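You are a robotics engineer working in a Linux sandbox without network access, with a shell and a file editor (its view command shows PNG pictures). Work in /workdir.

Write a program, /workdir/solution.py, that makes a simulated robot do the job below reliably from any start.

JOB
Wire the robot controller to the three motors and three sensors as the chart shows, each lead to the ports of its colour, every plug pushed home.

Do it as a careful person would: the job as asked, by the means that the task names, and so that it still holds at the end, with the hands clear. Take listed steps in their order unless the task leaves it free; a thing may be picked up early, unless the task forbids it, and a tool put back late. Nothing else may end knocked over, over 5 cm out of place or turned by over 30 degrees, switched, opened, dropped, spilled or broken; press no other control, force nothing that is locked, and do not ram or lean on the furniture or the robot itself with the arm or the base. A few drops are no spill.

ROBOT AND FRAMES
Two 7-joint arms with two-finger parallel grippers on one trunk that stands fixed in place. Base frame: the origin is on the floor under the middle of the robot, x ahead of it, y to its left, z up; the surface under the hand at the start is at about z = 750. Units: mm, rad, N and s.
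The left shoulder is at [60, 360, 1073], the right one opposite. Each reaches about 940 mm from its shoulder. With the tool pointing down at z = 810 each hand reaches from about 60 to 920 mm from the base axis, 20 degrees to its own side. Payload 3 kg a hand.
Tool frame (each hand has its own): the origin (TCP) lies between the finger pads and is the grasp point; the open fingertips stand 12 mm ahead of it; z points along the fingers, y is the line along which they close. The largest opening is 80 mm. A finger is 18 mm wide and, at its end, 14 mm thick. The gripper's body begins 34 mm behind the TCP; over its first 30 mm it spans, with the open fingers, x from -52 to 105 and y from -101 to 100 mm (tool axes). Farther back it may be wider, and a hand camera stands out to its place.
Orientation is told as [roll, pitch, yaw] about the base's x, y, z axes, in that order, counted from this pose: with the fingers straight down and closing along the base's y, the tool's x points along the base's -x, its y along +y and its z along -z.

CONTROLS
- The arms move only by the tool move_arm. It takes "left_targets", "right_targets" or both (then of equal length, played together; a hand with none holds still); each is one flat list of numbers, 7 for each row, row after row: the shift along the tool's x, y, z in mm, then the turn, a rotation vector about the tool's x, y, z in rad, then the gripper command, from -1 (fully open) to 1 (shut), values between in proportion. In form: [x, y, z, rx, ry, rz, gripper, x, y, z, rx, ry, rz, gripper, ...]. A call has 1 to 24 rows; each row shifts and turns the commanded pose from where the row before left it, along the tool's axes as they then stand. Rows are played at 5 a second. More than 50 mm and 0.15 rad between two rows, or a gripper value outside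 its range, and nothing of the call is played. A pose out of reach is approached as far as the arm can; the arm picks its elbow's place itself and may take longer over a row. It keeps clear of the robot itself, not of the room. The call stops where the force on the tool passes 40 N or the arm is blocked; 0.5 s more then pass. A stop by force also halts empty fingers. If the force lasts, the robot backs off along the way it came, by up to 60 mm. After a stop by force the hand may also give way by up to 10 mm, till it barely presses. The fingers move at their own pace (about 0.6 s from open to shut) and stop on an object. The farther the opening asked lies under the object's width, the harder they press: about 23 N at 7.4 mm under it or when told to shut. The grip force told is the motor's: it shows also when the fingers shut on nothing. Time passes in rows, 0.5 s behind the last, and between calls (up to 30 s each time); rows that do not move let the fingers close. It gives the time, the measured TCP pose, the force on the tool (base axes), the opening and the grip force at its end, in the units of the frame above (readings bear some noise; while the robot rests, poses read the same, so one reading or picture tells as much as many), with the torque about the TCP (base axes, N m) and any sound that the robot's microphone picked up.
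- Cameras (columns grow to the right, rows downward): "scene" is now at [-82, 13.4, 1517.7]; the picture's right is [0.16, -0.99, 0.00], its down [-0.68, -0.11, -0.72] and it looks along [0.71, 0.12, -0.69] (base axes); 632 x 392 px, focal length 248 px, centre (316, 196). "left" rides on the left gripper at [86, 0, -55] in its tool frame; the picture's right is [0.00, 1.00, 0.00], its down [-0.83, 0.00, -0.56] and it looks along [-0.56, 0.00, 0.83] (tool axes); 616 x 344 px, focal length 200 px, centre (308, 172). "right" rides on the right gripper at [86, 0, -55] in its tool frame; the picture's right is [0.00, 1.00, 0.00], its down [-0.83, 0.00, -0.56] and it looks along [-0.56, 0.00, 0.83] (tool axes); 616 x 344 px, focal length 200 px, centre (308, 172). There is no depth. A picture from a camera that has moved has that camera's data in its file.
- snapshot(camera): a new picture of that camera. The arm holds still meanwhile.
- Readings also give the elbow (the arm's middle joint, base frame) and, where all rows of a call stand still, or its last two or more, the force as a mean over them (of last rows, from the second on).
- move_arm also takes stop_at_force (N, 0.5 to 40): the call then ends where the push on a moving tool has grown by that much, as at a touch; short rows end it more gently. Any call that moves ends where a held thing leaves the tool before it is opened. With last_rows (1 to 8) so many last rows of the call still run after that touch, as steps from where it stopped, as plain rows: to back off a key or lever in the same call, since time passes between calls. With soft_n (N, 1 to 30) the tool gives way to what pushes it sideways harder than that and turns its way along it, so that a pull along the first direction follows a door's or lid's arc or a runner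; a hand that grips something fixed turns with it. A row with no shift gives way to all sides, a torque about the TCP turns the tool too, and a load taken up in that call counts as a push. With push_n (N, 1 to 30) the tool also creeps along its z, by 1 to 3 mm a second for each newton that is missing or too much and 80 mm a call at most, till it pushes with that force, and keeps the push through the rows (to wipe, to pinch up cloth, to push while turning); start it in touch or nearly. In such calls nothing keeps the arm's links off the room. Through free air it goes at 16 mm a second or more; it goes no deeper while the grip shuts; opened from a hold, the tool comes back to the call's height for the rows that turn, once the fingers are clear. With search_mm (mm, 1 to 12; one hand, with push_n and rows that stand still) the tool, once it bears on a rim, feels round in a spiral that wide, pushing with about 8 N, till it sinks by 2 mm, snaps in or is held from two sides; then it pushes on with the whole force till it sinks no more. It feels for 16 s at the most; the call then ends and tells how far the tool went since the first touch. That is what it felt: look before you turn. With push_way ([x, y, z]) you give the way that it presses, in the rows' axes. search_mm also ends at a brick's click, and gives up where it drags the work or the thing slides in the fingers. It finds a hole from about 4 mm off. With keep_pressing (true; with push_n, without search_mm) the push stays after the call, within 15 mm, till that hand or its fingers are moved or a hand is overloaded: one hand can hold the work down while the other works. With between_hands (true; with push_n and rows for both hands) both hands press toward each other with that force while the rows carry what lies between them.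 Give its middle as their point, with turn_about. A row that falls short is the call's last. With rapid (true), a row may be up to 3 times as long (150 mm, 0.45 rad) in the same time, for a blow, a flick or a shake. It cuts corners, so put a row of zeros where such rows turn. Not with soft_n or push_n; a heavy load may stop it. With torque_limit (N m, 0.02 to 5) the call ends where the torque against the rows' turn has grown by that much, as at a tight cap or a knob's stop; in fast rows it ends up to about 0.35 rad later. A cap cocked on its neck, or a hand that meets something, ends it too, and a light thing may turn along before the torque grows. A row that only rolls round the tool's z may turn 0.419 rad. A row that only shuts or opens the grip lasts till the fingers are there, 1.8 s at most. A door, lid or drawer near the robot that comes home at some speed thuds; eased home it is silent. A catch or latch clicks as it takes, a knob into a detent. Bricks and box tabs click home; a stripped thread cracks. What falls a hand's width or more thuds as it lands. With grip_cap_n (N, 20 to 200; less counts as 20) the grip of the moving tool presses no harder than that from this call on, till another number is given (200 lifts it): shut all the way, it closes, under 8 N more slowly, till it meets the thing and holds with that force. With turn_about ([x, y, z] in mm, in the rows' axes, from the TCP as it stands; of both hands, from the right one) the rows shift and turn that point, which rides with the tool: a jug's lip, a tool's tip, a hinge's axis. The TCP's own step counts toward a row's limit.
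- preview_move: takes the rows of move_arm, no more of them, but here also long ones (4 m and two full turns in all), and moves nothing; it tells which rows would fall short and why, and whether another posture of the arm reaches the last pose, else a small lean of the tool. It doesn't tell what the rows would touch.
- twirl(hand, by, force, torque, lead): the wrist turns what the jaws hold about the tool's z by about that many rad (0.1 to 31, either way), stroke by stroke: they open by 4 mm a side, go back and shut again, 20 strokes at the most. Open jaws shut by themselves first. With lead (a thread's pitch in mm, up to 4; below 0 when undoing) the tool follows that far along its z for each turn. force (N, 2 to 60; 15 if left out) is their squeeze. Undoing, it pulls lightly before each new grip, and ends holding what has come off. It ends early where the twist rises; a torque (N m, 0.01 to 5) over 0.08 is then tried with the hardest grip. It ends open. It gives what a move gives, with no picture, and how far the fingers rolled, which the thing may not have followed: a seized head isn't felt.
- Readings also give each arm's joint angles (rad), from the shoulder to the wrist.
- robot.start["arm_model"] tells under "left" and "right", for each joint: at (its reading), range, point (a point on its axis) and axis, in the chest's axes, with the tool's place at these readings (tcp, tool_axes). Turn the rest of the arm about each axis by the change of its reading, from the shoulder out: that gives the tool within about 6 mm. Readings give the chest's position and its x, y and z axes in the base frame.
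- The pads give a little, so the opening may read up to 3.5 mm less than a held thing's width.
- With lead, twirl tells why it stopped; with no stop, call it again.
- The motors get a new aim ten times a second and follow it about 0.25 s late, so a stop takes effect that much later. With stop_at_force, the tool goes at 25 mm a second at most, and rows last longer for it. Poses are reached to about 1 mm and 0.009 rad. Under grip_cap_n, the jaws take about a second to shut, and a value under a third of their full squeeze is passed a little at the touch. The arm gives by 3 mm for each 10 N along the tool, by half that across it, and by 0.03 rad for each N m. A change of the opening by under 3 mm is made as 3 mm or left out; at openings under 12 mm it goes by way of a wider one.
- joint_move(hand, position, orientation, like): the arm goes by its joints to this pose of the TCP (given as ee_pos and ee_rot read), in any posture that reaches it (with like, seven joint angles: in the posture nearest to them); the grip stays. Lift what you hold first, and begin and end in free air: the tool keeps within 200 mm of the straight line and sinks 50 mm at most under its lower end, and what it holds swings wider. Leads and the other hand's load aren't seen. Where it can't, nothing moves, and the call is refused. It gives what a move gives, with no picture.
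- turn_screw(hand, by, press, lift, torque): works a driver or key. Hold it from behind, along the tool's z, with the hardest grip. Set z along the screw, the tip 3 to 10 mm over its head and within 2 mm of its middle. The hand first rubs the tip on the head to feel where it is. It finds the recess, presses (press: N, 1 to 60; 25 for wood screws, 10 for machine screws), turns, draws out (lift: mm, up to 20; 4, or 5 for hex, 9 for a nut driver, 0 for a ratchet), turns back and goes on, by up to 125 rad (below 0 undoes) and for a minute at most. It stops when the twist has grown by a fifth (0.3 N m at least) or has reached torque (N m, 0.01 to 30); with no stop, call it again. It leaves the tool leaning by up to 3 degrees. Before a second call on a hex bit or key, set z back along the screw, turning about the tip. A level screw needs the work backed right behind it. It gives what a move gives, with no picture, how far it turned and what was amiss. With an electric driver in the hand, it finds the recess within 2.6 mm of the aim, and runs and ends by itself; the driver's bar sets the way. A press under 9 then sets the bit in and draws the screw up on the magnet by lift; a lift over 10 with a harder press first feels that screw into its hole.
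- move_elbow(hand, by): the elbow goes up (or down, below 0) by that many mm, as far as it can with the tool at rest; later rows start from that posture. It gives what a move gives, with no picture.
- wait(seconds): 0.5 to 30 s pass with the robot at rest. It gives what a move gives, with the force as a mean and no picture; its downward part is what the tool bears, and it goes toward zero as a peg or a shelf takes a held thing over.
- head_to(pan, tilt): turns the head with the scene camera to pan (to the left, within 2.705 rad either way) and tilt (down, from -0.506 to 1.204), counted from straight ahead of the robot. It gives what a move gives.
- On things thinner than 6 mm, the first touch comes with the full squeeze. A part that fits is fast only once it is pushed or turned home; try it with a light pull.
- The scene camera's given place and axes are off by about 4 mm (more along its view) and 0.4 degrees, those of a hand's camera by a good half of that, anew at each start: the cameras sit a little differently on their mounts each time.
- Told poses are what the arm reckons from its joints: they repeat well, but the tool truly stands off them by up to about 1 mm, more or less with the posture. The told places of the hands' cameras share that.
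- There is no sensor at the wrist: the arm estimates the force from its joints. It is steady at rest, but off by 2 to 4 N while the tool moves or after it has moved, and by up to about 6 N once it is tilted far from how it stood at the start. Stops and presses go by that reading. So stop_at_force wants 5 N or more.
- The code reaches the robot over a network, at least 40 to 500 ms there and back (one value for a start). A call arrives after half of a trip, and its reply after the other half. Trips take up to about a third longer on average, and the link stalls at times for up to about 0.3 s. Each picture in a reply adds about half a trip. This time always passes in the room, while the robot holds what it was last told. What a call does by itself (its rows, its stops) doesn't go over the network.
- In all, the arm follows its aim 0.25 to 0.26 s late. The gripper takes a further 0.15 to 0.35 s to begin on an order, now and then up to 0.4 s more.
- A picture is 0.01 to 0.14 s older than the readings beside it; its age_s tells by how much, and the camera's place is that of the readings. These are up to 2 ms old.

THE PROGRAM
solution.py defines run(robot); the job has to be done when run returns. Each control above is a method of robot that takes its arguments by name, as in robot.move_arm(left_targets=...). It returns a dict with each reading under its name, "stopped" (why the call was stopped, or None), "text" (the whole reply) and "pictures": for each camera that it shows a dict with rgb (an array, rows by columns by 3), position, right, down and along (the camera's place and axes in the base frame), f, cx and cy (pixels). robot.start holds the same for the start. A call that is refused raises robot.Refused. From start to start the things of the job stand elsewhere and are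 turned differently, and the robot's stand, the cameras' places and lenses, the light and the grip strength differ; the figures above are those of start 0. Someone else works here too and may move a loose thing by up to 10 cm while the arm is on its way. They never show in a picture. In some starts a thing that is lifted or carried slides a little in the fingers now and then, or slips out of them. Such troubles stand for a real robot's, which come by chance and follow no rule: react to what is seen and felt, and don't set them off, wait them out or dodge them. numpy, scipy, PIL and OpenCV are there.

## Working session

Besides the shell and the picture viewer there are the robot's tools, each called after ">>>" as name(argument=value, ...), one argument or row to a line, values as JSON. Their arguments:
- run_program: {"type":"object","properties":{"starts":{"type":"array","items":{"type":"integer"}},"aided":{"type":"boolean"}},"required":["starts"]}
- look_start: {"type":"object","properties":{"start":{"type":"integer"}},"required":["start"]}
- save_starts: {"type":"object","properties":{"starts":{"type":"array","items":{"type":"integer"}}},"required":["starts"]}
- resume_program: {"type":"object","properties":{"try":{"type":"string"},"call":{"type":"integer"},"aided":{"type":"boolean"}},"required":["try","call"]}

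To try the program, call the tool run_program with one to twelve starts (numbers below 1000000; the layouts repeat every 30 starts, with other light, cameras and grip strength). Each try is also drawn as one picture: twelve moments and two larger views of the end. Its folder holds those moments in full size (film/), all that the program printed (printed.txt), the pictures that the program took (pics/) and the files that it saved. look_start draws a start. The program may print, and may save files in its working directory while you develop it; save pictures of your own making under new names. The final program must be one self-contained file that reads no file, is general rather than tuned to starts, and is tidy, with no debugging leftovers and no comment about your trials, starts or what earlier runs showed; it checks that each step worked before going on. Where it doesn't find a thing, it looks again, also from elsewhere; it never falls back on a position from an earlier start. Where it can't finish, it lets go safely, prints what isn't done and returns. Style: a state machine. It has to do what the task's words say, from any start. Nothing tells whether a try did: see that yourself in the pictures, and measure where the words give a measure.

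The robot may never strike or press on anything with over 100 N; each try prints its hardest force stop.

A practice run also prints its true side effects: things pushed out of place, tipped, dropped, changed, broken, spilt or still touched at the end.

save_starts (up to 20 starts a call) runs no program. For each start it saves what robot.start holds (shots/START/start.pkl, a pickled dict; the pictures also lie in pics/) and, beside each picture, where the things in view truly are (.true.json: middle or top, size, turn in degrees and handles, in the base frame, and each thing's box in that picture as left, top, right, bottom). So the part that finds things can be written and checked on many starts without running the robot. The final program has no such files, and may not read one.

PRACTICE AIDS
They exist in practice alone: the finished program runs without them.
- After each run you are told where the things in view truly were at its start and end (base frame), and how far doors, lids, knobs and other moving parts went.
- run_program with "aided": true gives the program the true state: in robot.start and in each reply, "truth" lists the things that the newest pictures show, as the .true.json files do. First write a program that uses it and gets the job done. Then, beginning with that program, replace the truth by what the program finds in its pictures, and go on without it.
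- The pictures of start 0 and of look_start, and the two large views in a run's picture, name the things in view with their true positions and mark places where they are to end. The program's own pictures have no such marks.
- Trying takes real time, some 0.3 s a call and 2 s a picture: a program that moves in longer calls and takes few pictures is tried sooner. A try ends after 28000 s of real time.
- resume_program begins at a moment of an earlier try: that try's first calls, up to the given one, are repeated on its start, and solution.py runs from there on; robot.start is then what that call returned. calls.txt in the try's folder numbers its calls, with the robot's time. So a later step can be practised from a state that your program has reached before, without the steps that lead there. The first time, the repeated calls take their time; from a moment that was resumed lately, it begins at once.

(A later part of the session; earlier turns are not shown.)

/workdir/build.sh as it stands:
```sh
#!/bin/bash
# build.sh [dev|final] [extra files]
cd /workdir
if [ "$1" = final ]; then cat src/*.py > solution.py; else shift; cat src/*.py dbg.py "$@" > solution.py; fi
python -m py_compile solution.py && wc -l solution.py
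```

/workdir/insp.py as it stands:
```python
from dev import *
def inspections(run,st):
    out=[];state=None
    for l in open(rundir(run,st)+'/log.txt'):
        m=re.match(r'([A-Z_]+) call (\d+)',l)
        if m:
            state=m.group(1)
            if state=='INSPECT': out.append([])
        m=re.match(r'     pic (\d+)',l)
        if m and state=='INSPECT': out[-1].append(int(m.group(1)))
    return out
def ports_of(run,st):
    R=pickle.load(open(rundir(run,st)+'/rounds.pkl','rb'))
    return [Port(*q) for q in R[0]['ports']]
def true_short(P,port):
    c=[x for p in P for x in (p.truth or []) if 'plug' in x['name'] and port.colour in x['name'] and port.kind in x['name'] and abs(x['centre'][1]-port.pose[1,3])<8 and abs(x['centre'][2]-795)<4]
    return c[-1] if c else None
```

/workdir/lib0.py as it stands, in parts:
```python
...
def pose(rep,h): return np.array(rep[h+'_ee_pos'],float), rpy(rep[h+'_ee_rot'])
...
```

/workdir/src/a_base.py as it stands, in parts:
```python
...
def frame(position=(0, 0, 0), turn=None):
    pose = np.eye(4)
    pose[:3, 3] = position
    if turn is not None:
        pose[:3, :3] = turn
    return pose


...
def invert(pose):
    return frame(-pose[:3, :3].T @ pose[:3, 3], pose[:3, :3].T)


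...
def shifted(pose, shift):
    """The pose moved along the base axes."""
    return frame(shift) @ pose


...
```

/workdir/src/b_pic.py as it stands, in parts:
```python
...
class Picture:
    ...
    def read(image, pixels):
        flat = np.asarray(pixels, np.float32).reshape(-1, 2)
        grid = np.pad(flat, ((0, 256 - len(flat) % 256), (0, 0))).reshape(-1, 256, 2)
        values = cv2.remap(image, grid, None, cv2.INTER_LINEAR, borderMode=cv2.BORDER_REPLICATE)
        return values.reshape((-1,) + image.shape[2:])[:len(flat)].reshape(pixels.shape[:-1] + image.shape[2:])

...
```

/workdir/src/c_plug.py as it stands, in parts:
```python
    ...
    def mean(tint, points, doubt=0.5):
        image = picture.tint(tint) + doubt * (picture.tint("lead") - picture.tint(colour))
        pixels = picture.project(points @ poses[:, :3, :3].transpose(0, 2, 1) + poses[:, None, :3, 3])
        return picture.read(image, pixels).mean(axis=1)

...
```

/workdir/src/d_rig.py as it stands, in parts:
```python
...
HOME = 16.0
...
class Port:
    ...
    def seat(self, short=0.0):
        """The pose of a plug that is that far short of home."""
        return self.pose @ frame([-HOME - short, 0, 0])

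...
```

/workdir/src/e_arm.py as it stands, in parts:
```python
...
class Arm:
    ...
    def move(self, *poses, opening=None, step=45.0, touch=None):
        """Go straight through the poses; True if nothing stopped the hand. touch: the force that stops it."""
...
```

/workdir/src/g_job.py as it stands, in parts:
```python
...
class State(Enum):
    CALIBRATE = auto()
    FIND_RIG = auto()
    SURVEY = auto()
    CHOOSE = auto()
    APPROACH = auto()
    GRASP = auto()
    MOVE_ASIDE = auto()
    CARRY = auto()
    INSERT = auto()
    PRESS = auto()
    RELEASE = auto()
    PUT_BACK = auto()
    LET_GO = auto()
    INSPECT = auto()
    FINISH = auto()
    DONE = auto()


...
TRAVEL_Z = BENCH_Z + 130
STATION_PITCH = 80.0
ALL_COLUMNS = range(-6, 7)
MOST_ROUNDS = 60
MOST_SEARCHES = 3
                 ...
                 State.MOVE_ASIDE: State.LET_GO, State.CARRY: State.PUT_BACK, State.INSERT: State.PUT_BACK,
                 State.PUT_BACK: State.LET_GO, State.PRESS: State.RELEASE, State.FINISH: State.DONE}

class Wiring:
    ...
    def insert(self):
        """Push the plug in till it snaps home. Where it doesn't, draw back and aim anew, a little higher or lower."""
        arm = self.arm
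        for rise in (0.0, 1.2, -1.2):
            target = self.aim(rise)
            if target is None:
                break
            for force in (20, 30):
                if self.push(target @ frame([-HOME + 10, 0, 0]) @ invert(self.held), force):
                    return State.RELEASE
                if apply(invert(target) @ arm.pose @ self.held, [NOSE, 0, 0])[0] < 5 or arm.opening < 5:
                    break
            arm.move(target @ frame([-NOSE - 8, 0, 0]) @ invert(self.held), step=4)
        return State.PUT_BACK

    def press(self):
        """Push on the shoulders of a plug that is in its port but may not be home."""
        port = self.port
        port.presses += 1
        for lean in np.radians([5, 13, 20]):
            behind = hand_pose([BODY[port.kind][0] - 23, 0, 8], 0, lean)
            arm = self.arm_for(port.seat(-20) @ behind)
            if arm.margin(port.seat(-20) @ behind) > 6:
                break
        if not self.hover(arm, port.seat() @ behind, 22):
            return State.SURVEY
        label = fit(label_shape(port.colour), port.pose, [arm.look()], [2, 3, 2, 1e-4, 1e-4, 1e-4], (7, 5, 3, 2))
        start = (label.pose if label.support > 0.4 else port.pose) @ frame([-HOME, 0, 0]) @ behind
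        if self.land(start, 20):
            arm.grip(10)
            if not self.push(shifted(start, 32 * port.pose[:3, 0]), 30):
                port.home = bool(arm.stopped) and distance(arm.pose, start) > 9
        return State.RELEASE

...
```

```bash
cd /workdir && for x in "028_start111 147" "029_start132 170" "028_start98 59" "028_start110 211" "027_start100 58"; do set -- $x; echo "== $1"; awk -v n="     pic $2" '{a[NR]=$0} $0==n{for(i=NR;i>0;i--) if(a[i] ~ /^INSERT/){s=i;break}; for(i=s;i<=NR;i++){ if(a[i] ~ /^SURVEY/) break; print a[i]}; exit}' runs/$1/log.txt | grep -v "^     fit\|^     pic" | tail -7 | sed 's/q \[[^]]*\]//' | cut -c1-250; done
```

```text
== 028_start111
     sight nose [-18.3   1.6   0.6] deg [0.1 0.  0. ] port [793.8 -43.5 794.5] held (2.9,0.0,-8.8|r0 p4 y-0)
     l 4r 10 -> (760.7,-43.8,803.5|r0 p-22 y0) F [-1.1 -0.6 -1.7] w 17.4 t 825.6    
     sight nose [-4.4 -0.2  0.1] deg [ 0.2  0.4 -0.1] port [793.9 -43.4 794.5] held (2.8,0.0,-8.8|r0 p4 y-0)
     l 24r 20 -> (773.8,-43.2,803.5|r-0 p-22 y0) F [ 5.  -2.6 -0.2] w 17.4 t 830.5  heard: snap stopped in row 18 (left hand): the force on the tool changed by as much as  
RELEASE call 388 t 830.5 
     l 2r  -> (773.7,-43.2,803.5|r-0 p-22 y0) F [-1.1  2.1 -0.8] w 20.6 t 832.7    
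     l 9r  -> (751.7,-43.2,862.2|r-0 p-22 y0) F [-1.6 -0.8 -2.7] w 20.6 t 835.3    
== 029_start132
     sight nose [-19.9  -0.3   2.6] deg [ 0.3 -3.1 -0.3] port [744.4   6.6 795.4] held (3.5,0.1,-6.4|r0 p-3 y-0)
     l 5r 10 -> (711.7,6.4,801.4|r-0 p-15 y0) F [ 0.2  1.4 -1.3] w 17.3 t 986.3    
     sight nose [-4.2 -0.3  0. ] deg [0.3 0.3 0.1] port [744.5   6.9 794.5] held (3.5,0.1,-6.5|r0 p-3 y-0)
     l 24r 20 -> (724.7,7.0,801.5|r-0 p-15 y0) F [ 4.4 -0.9 -3.3] w 17.3 t 991.1  heard: snap stopped in row 17 (left hand): the force on the tool changed by as much as  
RELEASE call 457 t 991.1 
     l 2r  -> (724.7,7.0,801.5|r-0 p-15 y0) F [-0.4  0.8 -1.3] w 20.4 t 993.2    
     l 9r  -> (702.0,6.8,861.4|r-0 p-15 y0) F [ 0.7  0.4 -2. ] w 20.4 t 995.8    
== 028_start98
     sight nose [-19.6   0.3   0.7] deg [ 0.1  0.5 -0.6] port [744.5  23.7 795.5] held (2.7,-0.1,-7.6|r0 p0 y-0)
     l 4r 10 -> (712.1,23.7,802.5|r0 p-18 y0) F [-0.3 -1.3  0.9] w 17.4 t 317.3    
     sight nose [-4.3  0.2 -0.4] deg [-0.1  0.2 -0.1] port [744.6  23.5 795.2] held (2.7,-0.1,-7.6|r-0 p0 y-0)
     l 24r 20 -> (724.7,23.2,803.2|r0 p-18 y1) F [ 4.4 -2.   1.7] w 17.4 t 321.8  heard: snap stopped in row 18 (left hand): the force on the tool changed by as much as  
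RELEASE call 160 t 321.8 
     l 2r  -> (724.7,23.2,803.2|r0 p-18 y1) F [-0.5 -0.9  1.7] w 21.5 t 323.8    
     l 9r  -> (703.0,23.3,862.5|r0 p-18 y1) F [-0.6 -1.7 -1. ] w 21.5 t 326.3    
== 028_start110
     sight nose [-15.2  -1.6   1.2] deg [-0.1 -3.  -0.2] port [791.6  38.9 794.8] held (2.5,-0.1,-8.2|r-0 p-3 y0)
     l 3r 10 -> (760.1,38.8,803.4|r0 p-15 y-0) F [-0.2 -1.8 -1.4] w 13.7 t 1417.6    
     sight nose [-4.3 -0.2  0.5] deg [-0.3 -0.7 -0.1] port [792.4  38.9 794.8] held (3.0,-0.1,-8.3|r-0 p-4 y0)
     l 24r 20 -> (776.7,38.6,803.6|r1 p-15 y-0) F [-1.9 -2.  -0.6] w 13.7 t 1423.9  heard: snap stopped in row 22 (left hand): the force on the tool changed by as much as  
RELEASE call 580 t 1423.9 
     l 2r  -> (777.4,39.0,802.8|r1 p-15 y-0) F [ 1.7 -1.2 -0.8] w 16.7 t 1426.0    
     l 9r  -> (757.4,39.7,863.1|r1 p-15 y-0) F [ 0.4 -1.2 -3.8] w 16.7 t 1428.7    
== 027_start100
     l 4r 10 -> (702.3,37.7,802.7|r0 p-19 y-0) F [-2.5  0.1 -0.2] w 13.8 t 329.6    
     sight nose [-3.1  0.1 -0. ] deg [ 0.2 -0.1 -0. ] port [742.3  37.5 794.6] held (11.3,-0.0,-8.3|r0 p0 y0)
     l 23r 20 -> (719.2,37.6,802.9|r0 p-18 y-0) F [-18.3   4.2   6.1] w 13.8 t 335.6  heard: snap  
RELEASE call 154 t 335.6 
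     l 1r  -> (719.2,37.7,802.8|r-0 p-18 y-1) F [-2.7  0.6  2.5] w 13.8 t 336.6    
     l 2r  -> (719.2,37.7,802.7|r-0 p-18 y-1) F [-2.3  0.4  2.6] w 17.7 t 337.8    
     l 9r  -> (698.8,37.8,862.5|r-0 p-18 y-1) F [-0.8 -0.6  2.5] w 17.7 t 340.4    
```

```bash
cd /workdir && cat dbg.py | head -120
```

```text
# ======== dev only
import pickle as _pk, functools as _ft
np.set_printoptions(precision=1, suppress=True, linewidth=220)
LOG = open("log.txt", "w")
def log(*a):
    print(*a, file=LOG); LOG.flush()
def ps(p):
    e = np.degrees(Rotation.from_matrix(p[:3, :3]).as_euler("xyz"))
    return f"({p[0,3]:.1f},{p[1,3]:.1f},{p[2,3]:.1f}|r{e[0]:.0f} p{e[1]:.0f} y{e[2]:.0f})"
def hs(p): return ps(p @ frame(turn=FINGERS_DOWN))
CALL = [0]; LAST = {}; SHOTS = []
_play = Arm.play
def play(self, rows, **o):
    ok = _play(self, rows, **o); CALL[0] += (len(rows) + 23) // 24
    log(f"     {self.side[0]} {len(rows)}r {o.get('stop_at_force','')} ->", hs(self.pose), "F", self.force, "w", self.opening, "t", LAST.get("time"), "q", self.joints[[0, 1, 2, 4, 6]], self.heard, (self.stopped or "")[:75], LAST.get("extra", ""))
    return ok
Arm.play = play
_read = Arm.read
def read(self, reply):
    h = self.heard; _read(self, reply); LAST["time"] = reply["time"]; h = self.heard[len(h):]
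    if "pop" in h or "thud" in h: SEQ.append("(" + h[7:] + ")")
    if "out of reach" in reply["text"] and SEQ[-1:] != ["(reach)"]: SEQ.append("(reach)")
    if "left the tool" in (self.stopped or ""): SEQ.append("(slip)")
    LAST["extra"] = " | ".join(l[:260] for l in reply["text"].splitlines() if not l.startswith(("left_", "right_", "left joints", "right joints", "chest", "head pan", "time", "heard", "stopped", "stops so far")))
Arm.read = read
def look(self):
    r = self.robot.snapshot(camera=self.side); CALL[0] += 1; self.listen(r)
    if "heard" in r["text"]: log("     snapshot", r["text"][:200].replace("\n", " ")); SEQ.append("(snapshot sound)")
    shot = r["pictures"][self.side]
    p = Picture(shot, self.mount, self.opening); p.n = len(SHOTS); p.truth = r.get("truth")
    SHOTS.append(1)
    _pk.dump(dict(shot=shot, mount=self.mount, opening=self.opening, truth=p.truth), open(f"p{p.n:03d}.pkl", "wb"))
    log(f"     pic {p.n}")
    return p
Arm.look = look
_fp = fit_plug
QUIET = [0]
def fit_plug(kind, colour, start, pictures, *a, **k):
    r = _fp(kind, colour, start, pictures, *a, **k)
    if not QUIET[0]: log(f"     fit {colour} {kind} {ps(r.pose)} score {r.score:.2f} moved", untwist(invert(start) @ r.pose)[:3])
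    return r
def _quiet(f):
    def g(*a, **k):
        QUIET[0] += 1
        try: return f(*a, **k)
        finally: QUIET[0] -= 1
    return g
_pip = _quiet(plug_in_port)
SHORT = {}
def plug_in_port(port, pictures):
    r = _pip(port, pictures); SHORT[port] = r; return r
_si = _quiet(Scene.__init__)
def si(self, pictures, ports):
    _si(self, pictures, ports); self.numbers = [p.n for p in pictures]
    log("   filled", "".join("1" if p.filled else "0" for p in ports), "short", [round(float(SHORT[p]), 1) for p in ports if SHORT.get(p) is not None], "pics", [p.n for p in pictures])
    for p in sorted(self.loose, key=lambda p: -p.pose[1, 3]): log(f"   plug {p.colour[0]}{p.kind[0]} {ps(p.pose)} {p.score:.2f}")
Scene.__init__ = si
def pn(port): return f"{port.colour[0]}{port.kind[0]}{'C' if port.on_controller else 'D'}"
def pl(g):
    rel = invert(resting(g.plug))
    return (f"{pn(g.port)} {g.cost:.2f} {g.arm.side[0]} {hs(g.way[-1])} open {g.opening} back {-apply(rel, g.way[-1][:3, 3])[0]:.0f} land {-apply(rel, g.way[0][:3, 3])[0]:.0f} side {apply(rel, g.way[0][:3, 3])[1]:.0f} skew {np.degrees(heading(g.way[-1]) - angles(g.plug.pose)[2]):.0f} ret {np.linalg.norm(g.retreat):.0f}"
            + ("" if g.goal is None else f" goal {hs(g.goal)}"))
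OPT = []; RANK = {}
_best = Planner.best
def best(self):
    r = _best(self); OPT.append(f"{RANK.get(self, -1):.1f} " + (pl(r) if r else pn(self.port) + " none") + ("" if self.aim is None else f" aim {self.aim[:2]}")); return r
Planner.best = best
_ag = agenda
def agenda(planners):
    r = _ag(planners); RANK.clear(); RANK.update({p: k for k, p in r}); OPT.clear(); return r
SEQ = []; ROUNDS = []
def _wrap(name):
    f = getattr(Wiring, name)
    def g(self):
        log(f"{name.upper()} call {CALL[0]} t {LAST.get('time')}", pl(self.plan) if name == "approach" else pn(self.port) if name == "press" else "")
        if name in ("approach", "press", "finish") and self.scene:
            p = self.plan if name == "approach" else None
            ROUNDS.append(dict(call=CALL[0], name=name, text=pl(p) if p else name, pics=self.scene.numbers, way=p and p.way, opening=p and p.opening, goal=p and p.goal, retreat=p and p.retreat,
                               plugs=[tuple(q) for q in self.scene.loose], filled=[q.filled for q in self.ports], port=self.port and self.ports.index(self.port), ports=[(q.kind, q.colour, q.pose, q.on_controller) for q in self.ports]))
            _pk.dump(ROUNDS, open("rounds.pkl", "wb"))
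        r = f(self)
        if name == "choose":
            for o in OPT: log(f"   option {o}")
            OPT.clear()
        if name == "inspect":
            log("   inspect", [round(float(SHORT[p]), 1) if p.filled else None for p in self.ports]); SEQ.append("[" + " ".join(f"{pn(p)}{SHORT[p] or 0:.1f}" for p in self.ports if not p.home or SHORT[p] > 0.9) + "]")
        if name == "find_rig": log("  ports", [(p.colour[0] + p.kind[0], p.pose[:2, 3].round(1).tolist()) for p in self.ports])
        if name == "approach": SEQ.append(f"{len(ROUNDS) - 1}:" + ("" if self.plan.goal is None else "MV:" if self.planner.aim is None else "C:") + pn(self.port) + ("" if len(self.plan.way) == 1 else "^" if self.plan.way[0][2, 3] > min(w[2, 3] for w in self.plan.way) + 4 else "~"))
        elif name == "press": SEQ.append(f"{len(ROUNDS) - 1}:PRESS:" + pn(self.port))
        elif name not in ("survey", "choose", "calibrate", "find_rig", "inspect"): SEQ.append(name[:3])
        return r
    setattr(Wiring, name, g)
for _s in State:
    if _s is not State.DONE: _wrap(_s.name.lower())
_unw = Arm.unwind
def unwind(self):
    q = self.joints.copy(); _unw(self)
    if abs(q[2]) > 1.3: CALL[0] += 1; SEQ.append("(unwind)"); log("     unwind", q, self.joints, hs(self.pose))
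Arm.unwind = unwind
_sight = Wiring.sight
def sight(self):
    t = _sight(self)
    if t is not None:
        e = untwist(invert(t) @ self.arm.pose @ self.held @ frame([NOSE, 0, 0]))
        log("     sight nose", e[:3], "deg", np.degrees(e[3:]), "port", t[:3, 3], "held", ps(frame(turn=euler(0, -0.314, 0) @ FINGERS_DOWN) @ self.held))
    return t
Wiring.sight = sight
_run = run
def run(robot):
    try: _run(robot)
    finally:
        s = " ".join(SEQ).replace(" gra car ins rel", "+").replace(" gra mov let", ">").replace(" let", "/")
        log(s); print(s)
```

```bash
cd /workdir && cat > t29.py <<'E'
import sys,os
from insp import *
rows=[]
for run in sys.argv[1:]:
  for d in sorted(glob.glob(f'runs/{int(run):03d}_start*')):
    L=open(d+'/log.txt').read().splitlines(); name=None; ins={}; state=None
    for i,l in enumerate(L):
        if l.startswith('APPROACH'): name=l.split()[5]
        m=re.match(r'([A-Z_]+) call (\d+)',l)
        if m: state=m.group(1)
        if 'heard: snap' in l and state=='INSERT':
            j=max(k for k in range(i) if 'sight nose' in L[k]); nose=float(re.search(r'nose \[\s*(\S+)',L[j]).group(1))
            x0=float(re.search(r'-> \(([-\d.]+)',L[max(k for k in range(j) if '-> (' in L[k])]).group(1)); x1=float(re.search(r'-> \(([-\d.]+)',l).group(1))
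            F=float(re.search(r'F \[\s*(\S+)',l).group(1)); ins[name]=(nose+x1-x0,F,'stopped' in l)
        if l.startswith('   inspect'):
            ports=ports_of(run,d.split('start')[1])
            for p,s in zip(ports,eval(l[11:])):
                n=f"{p.colour[0]}{p.kind[0]}{'DC'[p.on_controller]}"
                if n in ins and s is not None: rows.append((n,*ins[n],s))
            break
for kind in 'ms':
    A=np.array([r[1:] for r in rows if r[0][1]==kind],float)
    print(kind,len(A),'stopped share',A[:,2].mean())
    for lo,hi in ((-40,-10),(-10,-3),(-3,0),(0,2),(2,3.5),(3.5,9)):
        B=A[(A[:,1]>=lo)&(A[:,1]<hi)]
        if len(B): print('  F',lo,hi,len(B),'depth',B[:,0].mean().round(1),'short',B[:,3].mean().round(2),B[:,3].std().round(2),B[:,3].max())
E
python t29.py 27 28 29
```

```text
m 210 stopped share 0.9809523809523809
  F -40 -10 4 depth 12.2 short 0.12 0.33 0.5
  F -10 -3 36 depth 10.0 short 0.04 0.55 2.9
  F -3 0 138 depth 9.9 short 0.09 0.49 2.3
  F 0 2 25 depth 9.6 short 0.17 0.44 1.3
  F 2 3.5 4 depth 10.4 short -0.15 0.32 0.2
  F 3.5 9 3 depth 8.6 short 1.6 0.36 2.1
s 210 stopped share 0.9571428571428572
  F -40 -10 9 depth 13.8 short -0.26 0.84 0.8
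  F -10 -3 21 depth 9.9 short -0.04 0.28 0.3
  F -3 0 153 depth 10.0 short -0.01 0.39 1.8
  F 0 2 25 depth 9.8 short -0.13 0.35 0.4
  F 2 3.5 2 depth 11.6 short -0.05 0.05 0.0
```

```bash
cd /workdir && python - <<'E'
f='src/g_job.py'; s=open(f).read()
def R(a,b):
    global s
    assert s.count(a)==1,a
    s=s.replace(a,b)
R('''    INSERT = auto()
''','''    INSERT = auto()
    SEAT = auto()
''')
R('''                if self.push(target @ frame([-HOME + 10, 0, 0]) @ invert(self.held), force):
                    return State.RELEASE
''','''                if self.push(target @ frame([-HOME + 10, 0, 0]) @ invert(self.held), force):
                    return State.SEAT
''')
R('''    def press(self):
''','''    def seat(self):
        """The snap can come before the plug is all the way in: push on lightly till it bears."""
        arm, way = self.arm, self.port.pose[:3, 0]
        for _ in range(2):
            push = -arm.force @ way
            if push > 5:
                break
            arm.move(shifted(arm.pose, way * (10 - push) / ARM_STIFFNESS), step=1, touch=14)
        return State.RELEASE

    def press(self):
''')
R('''State.PUT_BACK: State.LET_GO, State.PRESS: State.RELEASE, State.FINISH: State.DONE}''',
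  '''State.PUT_BACK: State.LET_GO, State.SEAT: State.RELEASE, State.PRESS: State.RELEASE,
                 State.FINISH: State.DONE}''')
R('''STATION_PITCH = 80.0
''','''STATION_PITCH = 80.0
ARM_STIFFNESS = 3.3
''')
open(f,'w').write(s)
f='dbg.py'; s=open(f).read()
R('" gra car ins rel"','" gra car ins sea rel"')
open(f,'w').write(s)
E
./build.sh dev
```

```text
1668 solution.py
```

>>> run_program(
  starts=[98,111,132,150,151,153,154,155,157,159],
  aided=true,
)

```text
start 98: the program ran to its end; ended at 1487 s after 780 calls; force stops 1, the hardest at 40 N; side effects: none; picture: runs/031_start98/film.png
truly, at the start (base frame, mm): red motor lead middle [554.0, 300.0, 755.0]; red motor plug middle [669.0, 353.0, 757.0], turned -70.0 degrees; red motor plug middle [677.0, 321.0, 757.0], turned -72.0 degrees; yellow motor lead middle [522.0, 246.0, 753.0]; yellow motor plug middle [647.0, 238.0, 757.0], turned -102.0 degrees; yellow motor plug middle [642.0, 203.0, 757.0], turned -100.0 degrees; blue motor lead middle [497.0, 41.0, 753.0]; blue motor plug middle [619.0, 61.0, 757.0], turned -87.0 degrees; blue motor plug middle [624.0, 34.0, 757.0], turned -86.0 degrees; red sensor lead middle [575.0, -36.0, 753.0]; red sensor plug middle [697.0, -71.0, 757.0], turned -114.0 degrees; red sensor plug middle [678.0, -111.0, 757.0], turned -115.0 degrees; yellow sensor lead middle [468.0, -128.0, 753.0]; yellow sensor plug middle [595.0, -135.0, 757.0], turned -103.0 degrees; yellow sensor plug middle [585.0, -178.0, 757.0], turned -103.0 degrees; blue sensor lead middle [488.0, -303.0, 753.0]
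truly, at the end (base frame, mm): red motor lead middle [625.0, 218.0, 777.0]; red motor plug middle [730.0, 346.0, 795.0], turned -89.0 degrees; red motor plug middle [730.0, 91.0, 795.0], turned -90.0 degrees; yellow motor lead middle [618.0, 164.0, 775.0]; yellow motor plug middle [730.0, 271.0, 795.0], turned -90.0 degrees; yellow motor plug middle [730.0, 57.0, 795.0], turned -90.0 degrees; blue motor lead middle [614.0, 110.0, 773.0]; blue motor plug middle [730.0, 196.0, 795.0], turned -90.0 degrees; blue motor plug middle [730.0, 23.0, 795.0], turned -90.0 degrees; red sensor lead middle [624.0, -135.0, 774.0]; red sensor plug middle [730.0, -11.0, 795.0], turned -90.0 degrees; yellow sensor lead middle [611.0, -113.0, 773.0]; yellow sensor plug middle [730.0, -45.0, 795.0], turned -90.0 degrees; yellow sensor plug middle [730.0, -184.0, 795.0], turned -90.0 degrees; blue sensor lead middle [625.0, -205.0, 775.0]; blue sensor plug middle [730.0, -79.0, 795.0], turned -90.0 degrees
0:C:ymD> 1:C:ymC> 2:bmD~+ 3:bmC+ 4:C:bsD> 5:C:bsC> 6:C:ysD> 7:C:ysC> 8:rsD+ 9:rsC+ 10:ymC+ 11:ymD+ 12:ysC~+ 13:ysD+ 14:rmC~+ 15:rmD+ 16:bsC+ 17:bsD+ [] fin

start 111: the program ran to its end; ended at 1715 s after 840 calls; force stops 0; side effects: none; picture: runs/031_start111/film.png
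truly, at the start (base frame, mm): red motor lead middle [594.0, 269.0, 753.0]; red motor plug middle [721.0, 271.0, 757.0], turned -99.0 degrees; red motor plug middle [714.0, 228.0, 757.0], turned -99.0 degrees; yellow motor lead middle [590.0, 162.0, 753.0]; yellow motor plug middle [716.0, 176.0, 757.0], turned -94.0 degrees; yellow motor plug middle [713.0, 132.0, 757.0], turned -94.0 degrees; blue motor lead middle [595.0, 7.0, 753.0]; blue motor plug middle [721.0, -1.0, 757.0], turned -104.0 degrees; blue motor plug middle [711.0, -44.0, 757.0], turned -104.0 degrees; red sensor lead middle [560.0, -208.0, 753.0]; red sensor plug middle [659.0, -128.0, 757.0], turned -61.0 degrees; red sensor plug middle [681.0, -166.0, 757.0], turned -61.0 degrees; yellow sensor lead middle [604.0, -317.0, 755.0]; yellow sensor plug middle [724.0, -276.0, 757.0], turned -82.0 degrees; yellow sensor plug middle [730.0, -320.0, 757.0], turned -82.0 degrees; blue sensor lead middle [513.0, -423.0, 753.0]
truly, at the end (base frame, mm): red motor lead middle [675.0, 118.0, 776.0]; red motor plug middle [780.0, 245.0, 795.0], turned -90.0 degrees; red motor plug middle [780.0, -9.0, 795.0], turned -90.0 degrees; yellow motor lead middle [668.0, 65.0, 774.0]; yellow motor plug middle [780.0, 170.0, 795.0], turned -90.0 degrees; yellow motor plug middle [780.0, -43.0, 794.0], turned -90.0 degrees; blue motor lead middle [663.0, 9.0, 772.0]; blue motor plug middle [780.0, 95.0, 795.0], turned -90.0 degrees; blue motor plug middle [780.0, -77.0, 795.0], turned -90.0 degrees; red sensor lead middle [674.0, -236.0, 773.0]; red sensor plug middle [780.0, -112.0, 795.0], turned -89.0 degrees; red sensor plug middle [780.0, -359.0, 795.0], turned -90.0 degrees; yellow sensor lead middle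 [660.0, -213.0, 773.0]; yellow sensor plug middle [780.0, -145.0, 795.0], turned -90.0 degrees; yellow sensor plug middle [780.0, -284.0, 795.0], turned -90.0 degrees; blue sensor lead middle [675.0, -306.0, 777.0]
0:C:bsD> 1:C:bsC~> 2:C:ysD> 3:C:ysC> (unwind) 4:rsD+ 5:rsC+ 6:bmD+ 7:bmC+ 8:ymC+ 9:ymD+ 10:ysC+ 11:ysD+ (unwind) 12:rmC+ 13:MV:rmD> 14:rmD+ 15:bsC+ 16:bsD+ [bmD1.4 ymC1.4] 17:PRESS:bmD rel [ymC1.6] 18:PRESS:ymC rel [] fin

start 132: the program ran to its end; ended at 1724 s after 838 calls; force stops 0; side effects: none; picture: runs/031_start132/film.png
truly, at the start (base frame, mm): red motor lead middle [579.0, 378.0, 753.0]; red motor plug middle [696.0, 330.0, 757.0], turned -123.0 degrees; red motor plug middle [673.0, 293.0, 757.0], turned -123.0 degrees; yellow motor lead middle [513.0, 55.0, 757.0]; yellow motor plug middle [597.0, 150.0, 758.0], turned 145.0 degrees; yellow motor plug middle [615.0, 116.0, 758.0], turned 110.0 degrees; blue motor lead middle [572.0, 64.0, 753.0]; blue motor plug middle [697.0, 43.0, 757.0], turned -109.0 degrees; blue motor plug middle [682.0, 2.0, 757.0], turned -109.0 degrees; red sensor lead middle [529.0, -157.0, 753.0]; red sensor plug middle [643.0, -100.0, 757.0], turned -73.0 degrees; red sensor plug middle [655.0, -142.0, 757.0], turned -73.0 degrees; yellow sensor lead middle [503.0, -280.0, 753.0]; yellow sensor plug middle [610.0, -211.0, 757.0], turned -67.0 degrees; yellow sensor plug middle [627.0, -252.0, 757.0], turned -67.0 degrees; blue sensor lead middle [535.0, -358.0, 753.0]
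truly, at the end (base frame, mm): red motor lead middle [625.0, 167.0, 776.0]; red motor plug middle [730.0, 295.0, 795.0], turned -90.0 degrees; red motor plug middle [730.0, 41.0, 795.0], turned -90.0 degrees; yellow motor lead middle [636.0, 113.0, 780.0]; yellow motor plug middle [730.0, 220.0, 795.0], turned 90.0 degrees; yellow motor plug middle [730.0, 7.0, 795.0], turned 89.0 degrees; blue motor lead middle [614.0, 61.0, 773.0]; blue motor plug middle [730.0, 145.0, 795.0], turned -90.0 degrees; blue motor plug middle [730.0, -27.0, 795.0], turned -90.0 degrees; red sensor lead middle [624.0, -185.0, 774.0]; red sensor plug middle [730.0, -61.0, 795.0], turned -90.0 degrees; red sensor plug middle [730.0, -309.0, 795.0], turned -90.0 degrees; yellow sensor lead middle [610.0, -163.0, 773.0]; yellow sensor plug middle [730.0, -95.0, 795.0], turned -90.0 degrees; blue sensor lead middle [625.0, -256.0, 776.0]; blue sensor plug middle [730.0, -129.0, 795.0], turned -90.0 degrees
0:C:ymD~> 1:C:ymC> 2:bmD+ 3:bmC gra car ins put/ 4:bmC~+ 5:C:bsD> 6:C:bsC> 7:C:ysD> 8:C:ysC> 9:rsD+ 10:rsC+ 11:ymC+ 12:ymD~+ 13:ysC+ 14:ysD+ 15:rmC+ 16:rmD+ 17:bsC+ 18:bsD+ [] fin

start 150: the program ran to its end; ended at 1560 s after 838 calls; force stops 0; side effects: none; picture: runs/031_start150/film.png
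truly, at the start (base frame, mm): red motor lead middle [607.0, 486.0, 753.0]; red motor plug middle [732.0, 463.0, 757.0], turned -111.0 degrees; red motor plug middle [717.0, 422.0, 757.0], turned -111.0 degrees; yellow motor lead middle [563.0, 355.0, 753.0]; yellow motor plug middle [685.0, 322.0, 757.0], turned -115.0 degrees; yellow motor plug middle [667.0, 282.0, 757.0], turned -115.0 degrees; blue motor lead middle [557.0, 213.0, 753.0]; blue motor plug middle [680.0, 180.0, 757.0], turned -115.0 degrees; blue motor plug middle [661.0, 140.0, 757.0], turned -115.0 degrees; red sensor lead middle [618.0, 26.0, 753.0]; red sensor plug middle [731.0, 85.0, 757.0], turned -73.0 degrees; red sensor plug middle [744.0, 43.0, 757.0], turned -73.0 degrees; yellow sensor lead middle [577.0, -117.0, 756.0]; yellow sensor plug middle [688.0, -56.0, 758.0], turned -66.0 degrees; yellow sensor plug middle [701.0, -93.0, 758.0], turned -70.0 degrees; blue sensor lead middle [579.0, -112.0, 754.0]
truly, at the end (base frame, mm): red motor lead middle [675.0, 318.0, 777.0]; red motor plug middle [780.0, 446.0, 795.0], turned -89.0 degrees; red motor plug middle [780.0, 191.0, 795.0], turned -90.0 degrees; yellow motor lead middle [668.0, 264.0, 775.0]; yellow motor plug middle [780.0, 370.0, 795.0], turned -89.0 degrees; yellow motor plug middle [780.0, 157.0, 795.0], turned -91.0 degrees; blue motor lead middle [664.0, 210.0, 773.0]; blue motor plug middle [780.0, 295.0, 795.0], turned -89.0 degrees; blue motor plug middle [780.0, 122.0, 795.0], turned -90.0 degrees; red sensor lead middle [674.0, -35.0, 773.0]; red sensor plug middle [780.0, 88.0, 795.0], turned -89.0 degrees; red sensor plug middle [780.0, -159.0, 795.0], turned -90.0 degrees; yellow sensor lead middle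 [676.0, -19.0, 772.0]; yellow sensor plug middle [780.0, 54.0, 795.0], turned -89.0 degrees; yellow sensor plug middle [780.0, -84.0, 795.0], turned -90.0 degrees; blue sensor lead middle [678.0, -101.0, 776.0]
0:C:bsD> 1:C:bsC> 2:C:ysD> 3:C:ysC> 4:rsD+ 5:rsC+ 6:C:ymD> 7:C:ymC> 8:bmD+ 9:bmC+ 10:ymC+ (unwind) 11:ymD+ 12:ysC+ 13:MV:ysD> 14:ysD+ 15:rmC+ 16:rmD+ 17:bsC+ 18:bsD+ [] fin

start 151: the program ran to its end; ended at 1776 s after 943 calls; force stops 1, the hardest at 40 N; side effects: none; picture: runs/031_start151/film.png
truly, at the start (base frame, mm): red motor lead middle [588.0, 371.0, 753.0]; red motor plug middle [713.0, 352.0, 757.0], turned -109.0 degrees; red motor plug middle [699.0, 310.0, 757.0], turned -109.0 degrees; yellow motor lead middle [572.0, 292.0, 753.0]; yellow motor plug middle [692.0, 251.0, 757.0], turned -119.0 degrees; yellow motor plug middle [670.0, 212.0, 757.0], turned -119.0 degrees; blue motor lead middle [613.0, 193.0, 753.0]; blue motor plug middle [740.0, 171.0, 757.0], turned -117.0 degrees; blue motor plug middle [720.0, 131.0, 757.0], turned -117.0 degrees; red sensor lead middle [598.0, 46.0, 753.0]; red sensor plug middle [722.0, 77.0, 757.0], turned -85.0 degrees; red sensor plug middle [725.0, 34.0, 757.0], turned -85.0 degrees; yellow sensor lead middle [595.0, -94.0, 753.0]; yellow sensor plug middle [709.0, -36.0, 757.0], turned -73.0 degrees; yellow sensor plug middle [722.0, -78.0, 757.0], turned -73.0 degrees; blue sensor lead middle [613.0, -247.0, 753.0]
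truly, at the end (base frame, mm): red motor lead middle [675.0, 268.0, 777.0]; red motor plug middle [780.0, 396.0, 795.0], turned -90.0 degrees; red motor plug middle [780.0, 141.0, 795.0], turned -90.0 degrees; yellow motor lead middle [668.0, 213.0, 774.0]; yellow motor plug middle [780.0, 320.0, 795.0], turned -90.0 degrees; yellow motor plug middle [780.0, 106.0, 795.0], turned -90.0 degrees; blue motor lead middle [664.0, 153.0, 773.0]; blue motor plug middle [780.0, 245.0, 795.0], turned -90.0 degrees; blue motor plug middle [780.0, 72.0, 795.0], turned -90.0 degrees; red sensor lead middle [674.0, -85.0, 773.0]; red sensor plug middle [780.0, 39.0, 795.0], turned -90.0 degrees; red sensor plug middle [780.0, -209.0, 795.0], turned -91.0 degrees; yellow sensor lead middle [660.0, -63.0, 773.0]; yellow sensor plug middle [780.0, 5.0, 795.0], turned -90.0 degrees; yellow sensor plug middle [780.0, -134.0, 795.0], turned -90.0 degrees; blue sensor lead middle [675.0, -155.0, 776.0]
0:C:bsD> 1:C:bsC> 2:C:ysD> 3:C:ysC> 4:rsD gra (slip) car put/ 5:rsD~+ 6:rsC+ 7:C:rmD> 8:C:rmC> 9:C:ymD> 10:C:ymC~> 11:bmD+ 12:bmC+ 13:ymC+ (unwind) 14:ymD+ 15:ysC+ 16:ysD+ 17:rmC+ 18:rmD+ 19:bsC+ 20:bsD+ [] fin

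start 153: the program ran to its end; ended at 1769 s after 826 calls; force stops 0; side effects: none; picture: runs/031_start153/film.png
truly, at the start (base frame, mm): red motor lead middle [462.0, 208.0, 753.0]; red motor plug middle [587.0, 234.0, 757.0], turned -88.0 degrees; red motor plug middle [588.0, 190.0, 757.0], turned -88.0 degrees; yellow motor lead middle [567.0, 178.0, 754.0]; yellow motor plug middle [689.0, 164.0, 757.0], turned -102.0 degrees; yellow motor plug middle [680.0, 121.0, 757.0], turned -102.0 degrees; blue motor lead middle [571.0, 63.0, 753.0]; blue motor plug middle [698.0, 76.0, 757.0], turned -94.0 degrees; blue motor plug middle [694.0, 32.0, 757.0], turned -94.0 degrees; red sensor lead middle [562.0, -230.0, 755.0]; red sensor plug middle [658.0, -145.0, 757.0], turned -59.0 degrees; red sensor plug middle [681.0, -185.0, 758.0], turned -57.0 degrees; yellow sensor lead middle [535.0, -262.0, 754.0]; yellow sensor plug middle [662.0, -286.0, 757.0], turned -111.0 degrees; yellow sensor plug middle [637.0, -341.0, 757.0], turned -121.0 degrees; blue sensor lead middle [568.0, -397.0, 753.0]
truly, at the end (base frame, mm): red motor lead middle [625.0, 118.0, 775.0]; red motor plug middle [730.0, 246.0, 795.0], turned -90.0 degrees; red motor plug middle [730.0, -9.0, 795.0], turned -90.0 degrees; yellow motor lead middle [618.0, 69.0, 773.0]; yellow motor plug middle [730.0, 171.0, 795.0], turned -90.0 degrees; yellow motor plug middle [730.0, -43.0, 795.0], turned -90.0 degrees; blue motor lead middle [614.0, 8.0, 772.0]; blue motor plug middle [730.0, 96.0, 795.0], turned -90.0 degrees; blue motor plug middle [730.0, -77.0, 795.0], turned -90.0 degrees; red sensor lead middle [641.0, -219.0, 772.0]; red sensor plug middle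 [730.0, -111.0, 795.0], turned -90.0 degrees; red sensor plug middle [730.0, -359.0, 795.0], turned -91.0 degrees; yellow sensor lead middle [636.0, -247.0, 777.0]; yellow sensor plug middle [730.0, -145.0, 795.0], turned -90.0 degrees; blue sensor lead middle [624.0, -294.0, 785.0]; blue sensor plug middle [730.0, -179.0, 795.0], turned -90.0 degrees
0:C:bsD> 1:C:bsC> 2:C:ysD> 3:C:ysC> 4:rsD+ 5:rsC+ 6:bmC+ 7:bmD+ 8:ymC~+ 9:C:rmC> 10:C:rmC> (unwind) 11:C:rmC~> 12:ymD~+ 13:rmC+ 14:rmD+ 15:ysC~+ 16:ysD~+ 17:bsC+ 18:bsD+ [] fin

start 154: the program ran to its end; ended at 1915 s after 877 calls; force stops 1, the hardest at 40 N; side effects: none; picture: runs/031_start154/film.png
truly, at the start (base frame, mm): red motor lead middle [612.0, 271.0, 753.0]; red motor plug middle [733.0, 310.0, 757.0], turned -82.0 degrees; red motor plug middle [739.0, 267.0, 757.0], turned -82.0 degrees; yellow motor lead middle [552.0, 170.0, 753.0]; yellow motor plug middle [676.0, 195.0, 757.0], turned -89.0 degrees; yellow motor plug middle [677.0, 151.0, 757.0], turned -89.0 degrees; blue motor lead middle [557.0, 3.0, 753.0]; blue motor plug middle [676.0, 43.0, 757.0], turned -82.0 degrees; blue motor plug middle [684.0, 0.0, 757.0], turned -83.0 degrees; red sensor lead middle [539.0, -52.0, 755.0]; red sensor plug middle [665.0, -77.0, 757.0], turned -109.0 degrees; red sensor plug middle [653.0, -93.0, 757.0], turned -95.0 degrees; yellow sensor lead middle [479.0, -105.0, 753.0]; yellow sensor plug middle [607.0, -110.0, 757.0], turned -102.0 degrees; yellow sensor plug middle [597.0, -153.0, 757.0], turned -102.0 degrees; blue sensor lead middle [538.0, -354.0, 753.0]
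truly, at the end (base frame, mm): red motor lead middle [675.0, 218.0, 777.0]; red motor plug middle [780.0, 346.0, 795.0], turned -90.0 degrees; red motor plug middle [780.0, 91.0, 795.0], turned -90.0 degrees; yellow motor lead middle [668.0, 164.0, 775.0]; yellow motor plug middle [780.0, 270.0, 795.0], turned -90.0 degrees; yellow motor plug middle [780.0, 57.0, 795.0], turned -91.0 degrees; blue motor lead middle [664.0, 110.0, 773.0]; blue motor plug middle [780.0, 195.0, 795.0], turned -90.0 degrees; blue motor plug middle [780.0, 23.0, 795.0], turned -90.0 degrees; red sensor lead middle [674.0, -135.0, 774.0]; red sensor plug middle [780.0, -11.0, 795.0], turned -90.0 degrees; red sensor plug middle [780.0, -259.0, 795.0], turned -90.0 degrees; yellow sensor lead middle [661.0, -113.0, 773.0]; yellow sensor plug middle [780.0, -45.0, 795.0], turned -90.0 degrees; yellow sensor plug middle [780.0, -184.0, 795.0], turned -90.0 degrees; blue sensor lead middle [675.0, -205.0, 775.0]
0:C:rmD> 1:C:rmC> 2:C:ymD> 3:C:ymC> 4:bmD+ 5:bmC+ 6:C:bsD> 7:C:bsC> 8:C:ysD> 9:C:ysC> 10:rsD~+ 11:rsC+ 12:ymC+ 13:ymD+ 14:ysC+ 15:ysD+ 16:rmC+ 17:rmD+ 18:bsC+ 19:bsD+ [] fin

start 155: the program ran to its end; ended at 1616 s after 800 calls; force stops 0; side effects: none; picture: runs/031_start155/film.png
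truly, at the start (base frame, mm): red motor lead middle [609.0, 519.0, 753.0]; red motor plug middle [729.0, 479.0, 757.0], turned -119.0 degrees; red motor plug middle [708.0, 440.0, 757.0], turned -119.0 degrees; yellow motor lead middle [543.0, 281.0, 753.0]; yellow motor plug middle [669.0, 298.0, 757.0], turned -93.0 degrees; yellow motor plug middle [667.0, 254.0, 757.0], turned -93.0 degrees; blue motor lead middle [536.0, 135.0, 753.0]; blue motor plug middle [656.0, 175.0, 757.0], turned -82.0 degrees; blue motor plug middle [663.0, 131.0, 757.0], turned -82.0 degrees; red sensor lead middle [591.0, 60.0, 753.0]; red sensor plug middle [720.0, 65.0, 757.0], turned -96.0 degrees; red sensor plug middle [711.0, 22.0, 757.0], turned -92.0 degrees; yellow sensor lead middle [511.0, -2.0, 754.0]; yellow sensor plug middle [618.0, 62.0, 758.0], turned -74.0 degrees; yellow sensor plug middle [645.0, -5.0, 757.0], turned -84.0 degrees; blue sensor lead middle [545.0, -116.0, 753.0]
truly, at the end (base frame, mm): red motor lead middle [675.0, 318.0, 777.0]; red motor plug middle [780.0, 446.0, 795.0], turned -90.0 degrees; red motor plug middle [780.0, 191.0, 795.0], turned -90.0 degrees; yellow motor lead middle [669.0, 263.0, 775.0]; yellow motor plug middle [780.0, 371.0, 795.0], turned -90.0 degrees; yellow motor plug middle [780.0, 157.0, 795.0], turned -90.0 degrees; blue motor lead middle [664.0, 210.0, 773.0]; blue motor plug middle [780.0, 295.0, 795.0], turned -90.0 degrees; blue motor plug middle [780.0, 123.0, 795.0], turned -90.0 degrees; red sensor lead middle [674.0, -35.0, 773.0]; red sensor plug middle [780.0, 89.0, 795.0], turned -90.0 degrees; red sensor plug middle [780.0, -159.0, 795.0], turned -90.0 degrees; yellow sensor lead middle [661.0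, -13.0, 773.0]; yellow sensor plug middle [780.0, 55.0, 795.0], turned -90.0 degrees; yellow sensor plug middle [780.0, -84.0, 795.0], turned -90.0 degrees; blue sensor lead middle [675.0, -105.0, 775.0]
0:C:ymD> 1:C:ymC> 2:bmD+ 3:bmC+ 4:C:bsD> 5:C:bsC> 6:C:ysD> 7:C:ysC~> 8:rsD+ 9:rsC+ 10:ymC+ 11:ymD+ 12:ysC+ 13:ysD+ 14:rmC+ 15:rmD+ 16:bsC+ 17:bsD+ [] fin

start 157: the program ran to its end; ended at 1948 s after 884 calls; force stops 0; side effects: none; picture: runs/031_start157/film.png
truly, at the start (base frame, mm): red motor lead middle [562.0, 309.0, 753.0]; red motor plug middle [685.0, 340.0, 757.0], turned -86.0 degrees; red motor plug middle [688.0, 296.0, 757.0], turned -86.0 degrees; yellow motor lead middle [573.0, 230.0, 753.0]; yellow motor plug middle [700.0, 228.0, 757.0], turned -101.0 degrees; yellow motor plug middle [691.0, 185.0, 757.0], turned -101.0 degrees; blue motor lead middle [626.0, 163.0, 753.0]; blue motor plug middle [751.0, 127.0, 757.0], turned -129.0 degrees; blue motor plug middle [723.0, 93.0, 757.0], turned -129.0 degrees; red sensor lead middle [568.0, -73.0, 753.0]; red sensor plug middle [691.0, -42.0, 757.0], turned -86.0 degrees; red sensor plug middle [695.0, -85.0, 757.0], turned -86.0 degrees; yellow sensor lead middle [554.0, -192.0, 753.0]; yellow sensor plug middle [682.0, -186.0, 757.0], turned -97.0 degrees; yellow sensor plug middle [676.0, -229.0, 757.0], turned -97.0 degrees; blue sensor lead middle [478.0, -233.0, 753.0]
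truly, at the end (base frame, mm): red motor lead middle [675.0, 218.0, 777.0]; red motor plug middle [780.0, 345.0, 795.0], turned -90.0 degrees; red motor plug middle [780.0, 91.0, 795.0], turned -90.0 degrees; yellow motor lead middle [668.0, 163.0, 774.0]; yellow motor plug middle [780.0, 270.0, 795.0], turned -90.0 degrees; yellow motor plug middle [780.0, 57.0, 795.0], turned -91.0 degrees; blue motor lead middle [665.0, 98.0, 773.0]; blue motor plug middle [780.0, 196.0, 795.0], turned -90.0 degrees; blue motor plug middle [780.0, 23.0, 795.0], turned -90.0 degrees; red sensor lead middle [674.0, -135.0, 773.0]; red sensor plug middle [780.0, -11.0, 795.0], turned -90.0 degrees; yellow sensor lead middle [661.0, -113.0, 772.0]; yellow sensor plug middle [780.0, -45.0, 795.0], turned -90.0 degrees; yellow sensor plug middle [780.0, -184.0, 795.0], turned -90.0 degrees; blue sensor lead middle [675.0, -205.0, 775.0]; blue sensor plug middle [780.0, -79.0, 795.0], turned -90.0 degrees
0:C:bsD> 1:C:bsC~> 2:C:ysD> 3:C:ysC> 4:rsD+ 5:rsC+ 6:C:rmD> 7:C:rmC> 8:C:ymD> 9:C:ymC~> 10:bmC+ 11:bmD+ 12:ymC+ 13:ymD+ 14:ysC+ 15:ysD+ 16:rmC+ 17:rmD+ 18:bsC+ 19:bsD+ [] fin

start 159: the program ran to its end; ended at 1713 s after 813 calls; force stops 0; side effects: none; picture: runs/031_start159/film.png
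truly, at the start (base frame, mm): red motor lead middle [537.0, 284.0, 753.0]; red motor plug middle [662.0, 260.0, 757.0], turned -111.0 degrees; red motor plug middle [646.0, 219.0, 757.0], turned -111.0 degrees; yellow motor lead middle [450.0, 27.0, 753.0]; yellow motor plug middle [570.0, 69.0, 757.0], turned -81.0 degrees; yellow motor plug middle [577.0, 26.0, 757.0], turned -81.0 degrees; blue motor lead middle [571.0, -7.0, 753.0]; blue motor plug middle [682.0, 59.0, 757.0], turned -75.0 degrees; blue motor plug middle [693.0, 16.0, 757.0], turned -75.0 degrees; red sensor lead middle [552.0, -88.0, 753.0]; red sensor plug middle [674.0, -49.0, 757.0], turned -82.0 degrees; red sensor plug middle [680.0, -92.0, 757.0], turned -82.0 degrees; yellow sensor lead middle [489.0, -265.0, 753.0]; yellow sensor plug middle [610.0, -223.0, 757.0], turned -81.0 degrees; yellow sensor plug middle [617.0, -266.0, 757.0], turned -81.0 degrees; blue sensor lead middle [444.0, -382.0, 753.0]
truly, at the end (base frame, mm): red motor lead middle [625.0, 118.0, 776.0]; red motor plug middle [730.0, 246.0, 795.0], turned -90.0 degrees; red motor plug middle [730.0, -9.0, 795.0], turned -90.0 degrees; yellow motor lead middle [618.0, 63.0, 774.0]; yellow motor plug middle [730.0, 170.0, 795.0], turned -90.0 degrees; yellow motor plug middle [730.0, -43.0, 795.0], turned -90.0 degrees; blue motor lead middle [614.0, 3.0, 773.0]; blue motor plug middle [730.0, 95.0, 795.0], turned -90.0 degrees; blue motor plug middle [730.0, -77.0, 795.0], turned -90.0 degrees; red sensor lead middle [624.0, -235.0, 773.0]; red sensor plug middle [730.0, -111.0, 795.0], turned -90.0 degrees; red sensor plug middle [730.0, -359.0, 795.0], turned -90.0 degrees; yellow sensor lead middle [610.0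, -213.0, 773.0]; yellow sensor plug middle [730.0, -145.0, 795.0], turned -90.0 degrees; yellow sensor plug middle [730.0, -284.0, 795.0], turned -90.0 degrees; blue sensor lead middle [625.0, -305.0, 775.0]
0:C:bsD> 1:C:bsC> 2:C:ysD> 3:C:ysC> 4:rsD+ 5:rsC+ 6:C:ymD> 7:C:ymC~> 8:bmC+ 9:bmD+ 10:ymC+ 11:ymD+ 12:ysC+ 13:ysD+ 14:rmC+ 15:rmD+ 16:bsC+ 17:bsD+ [] fin
```

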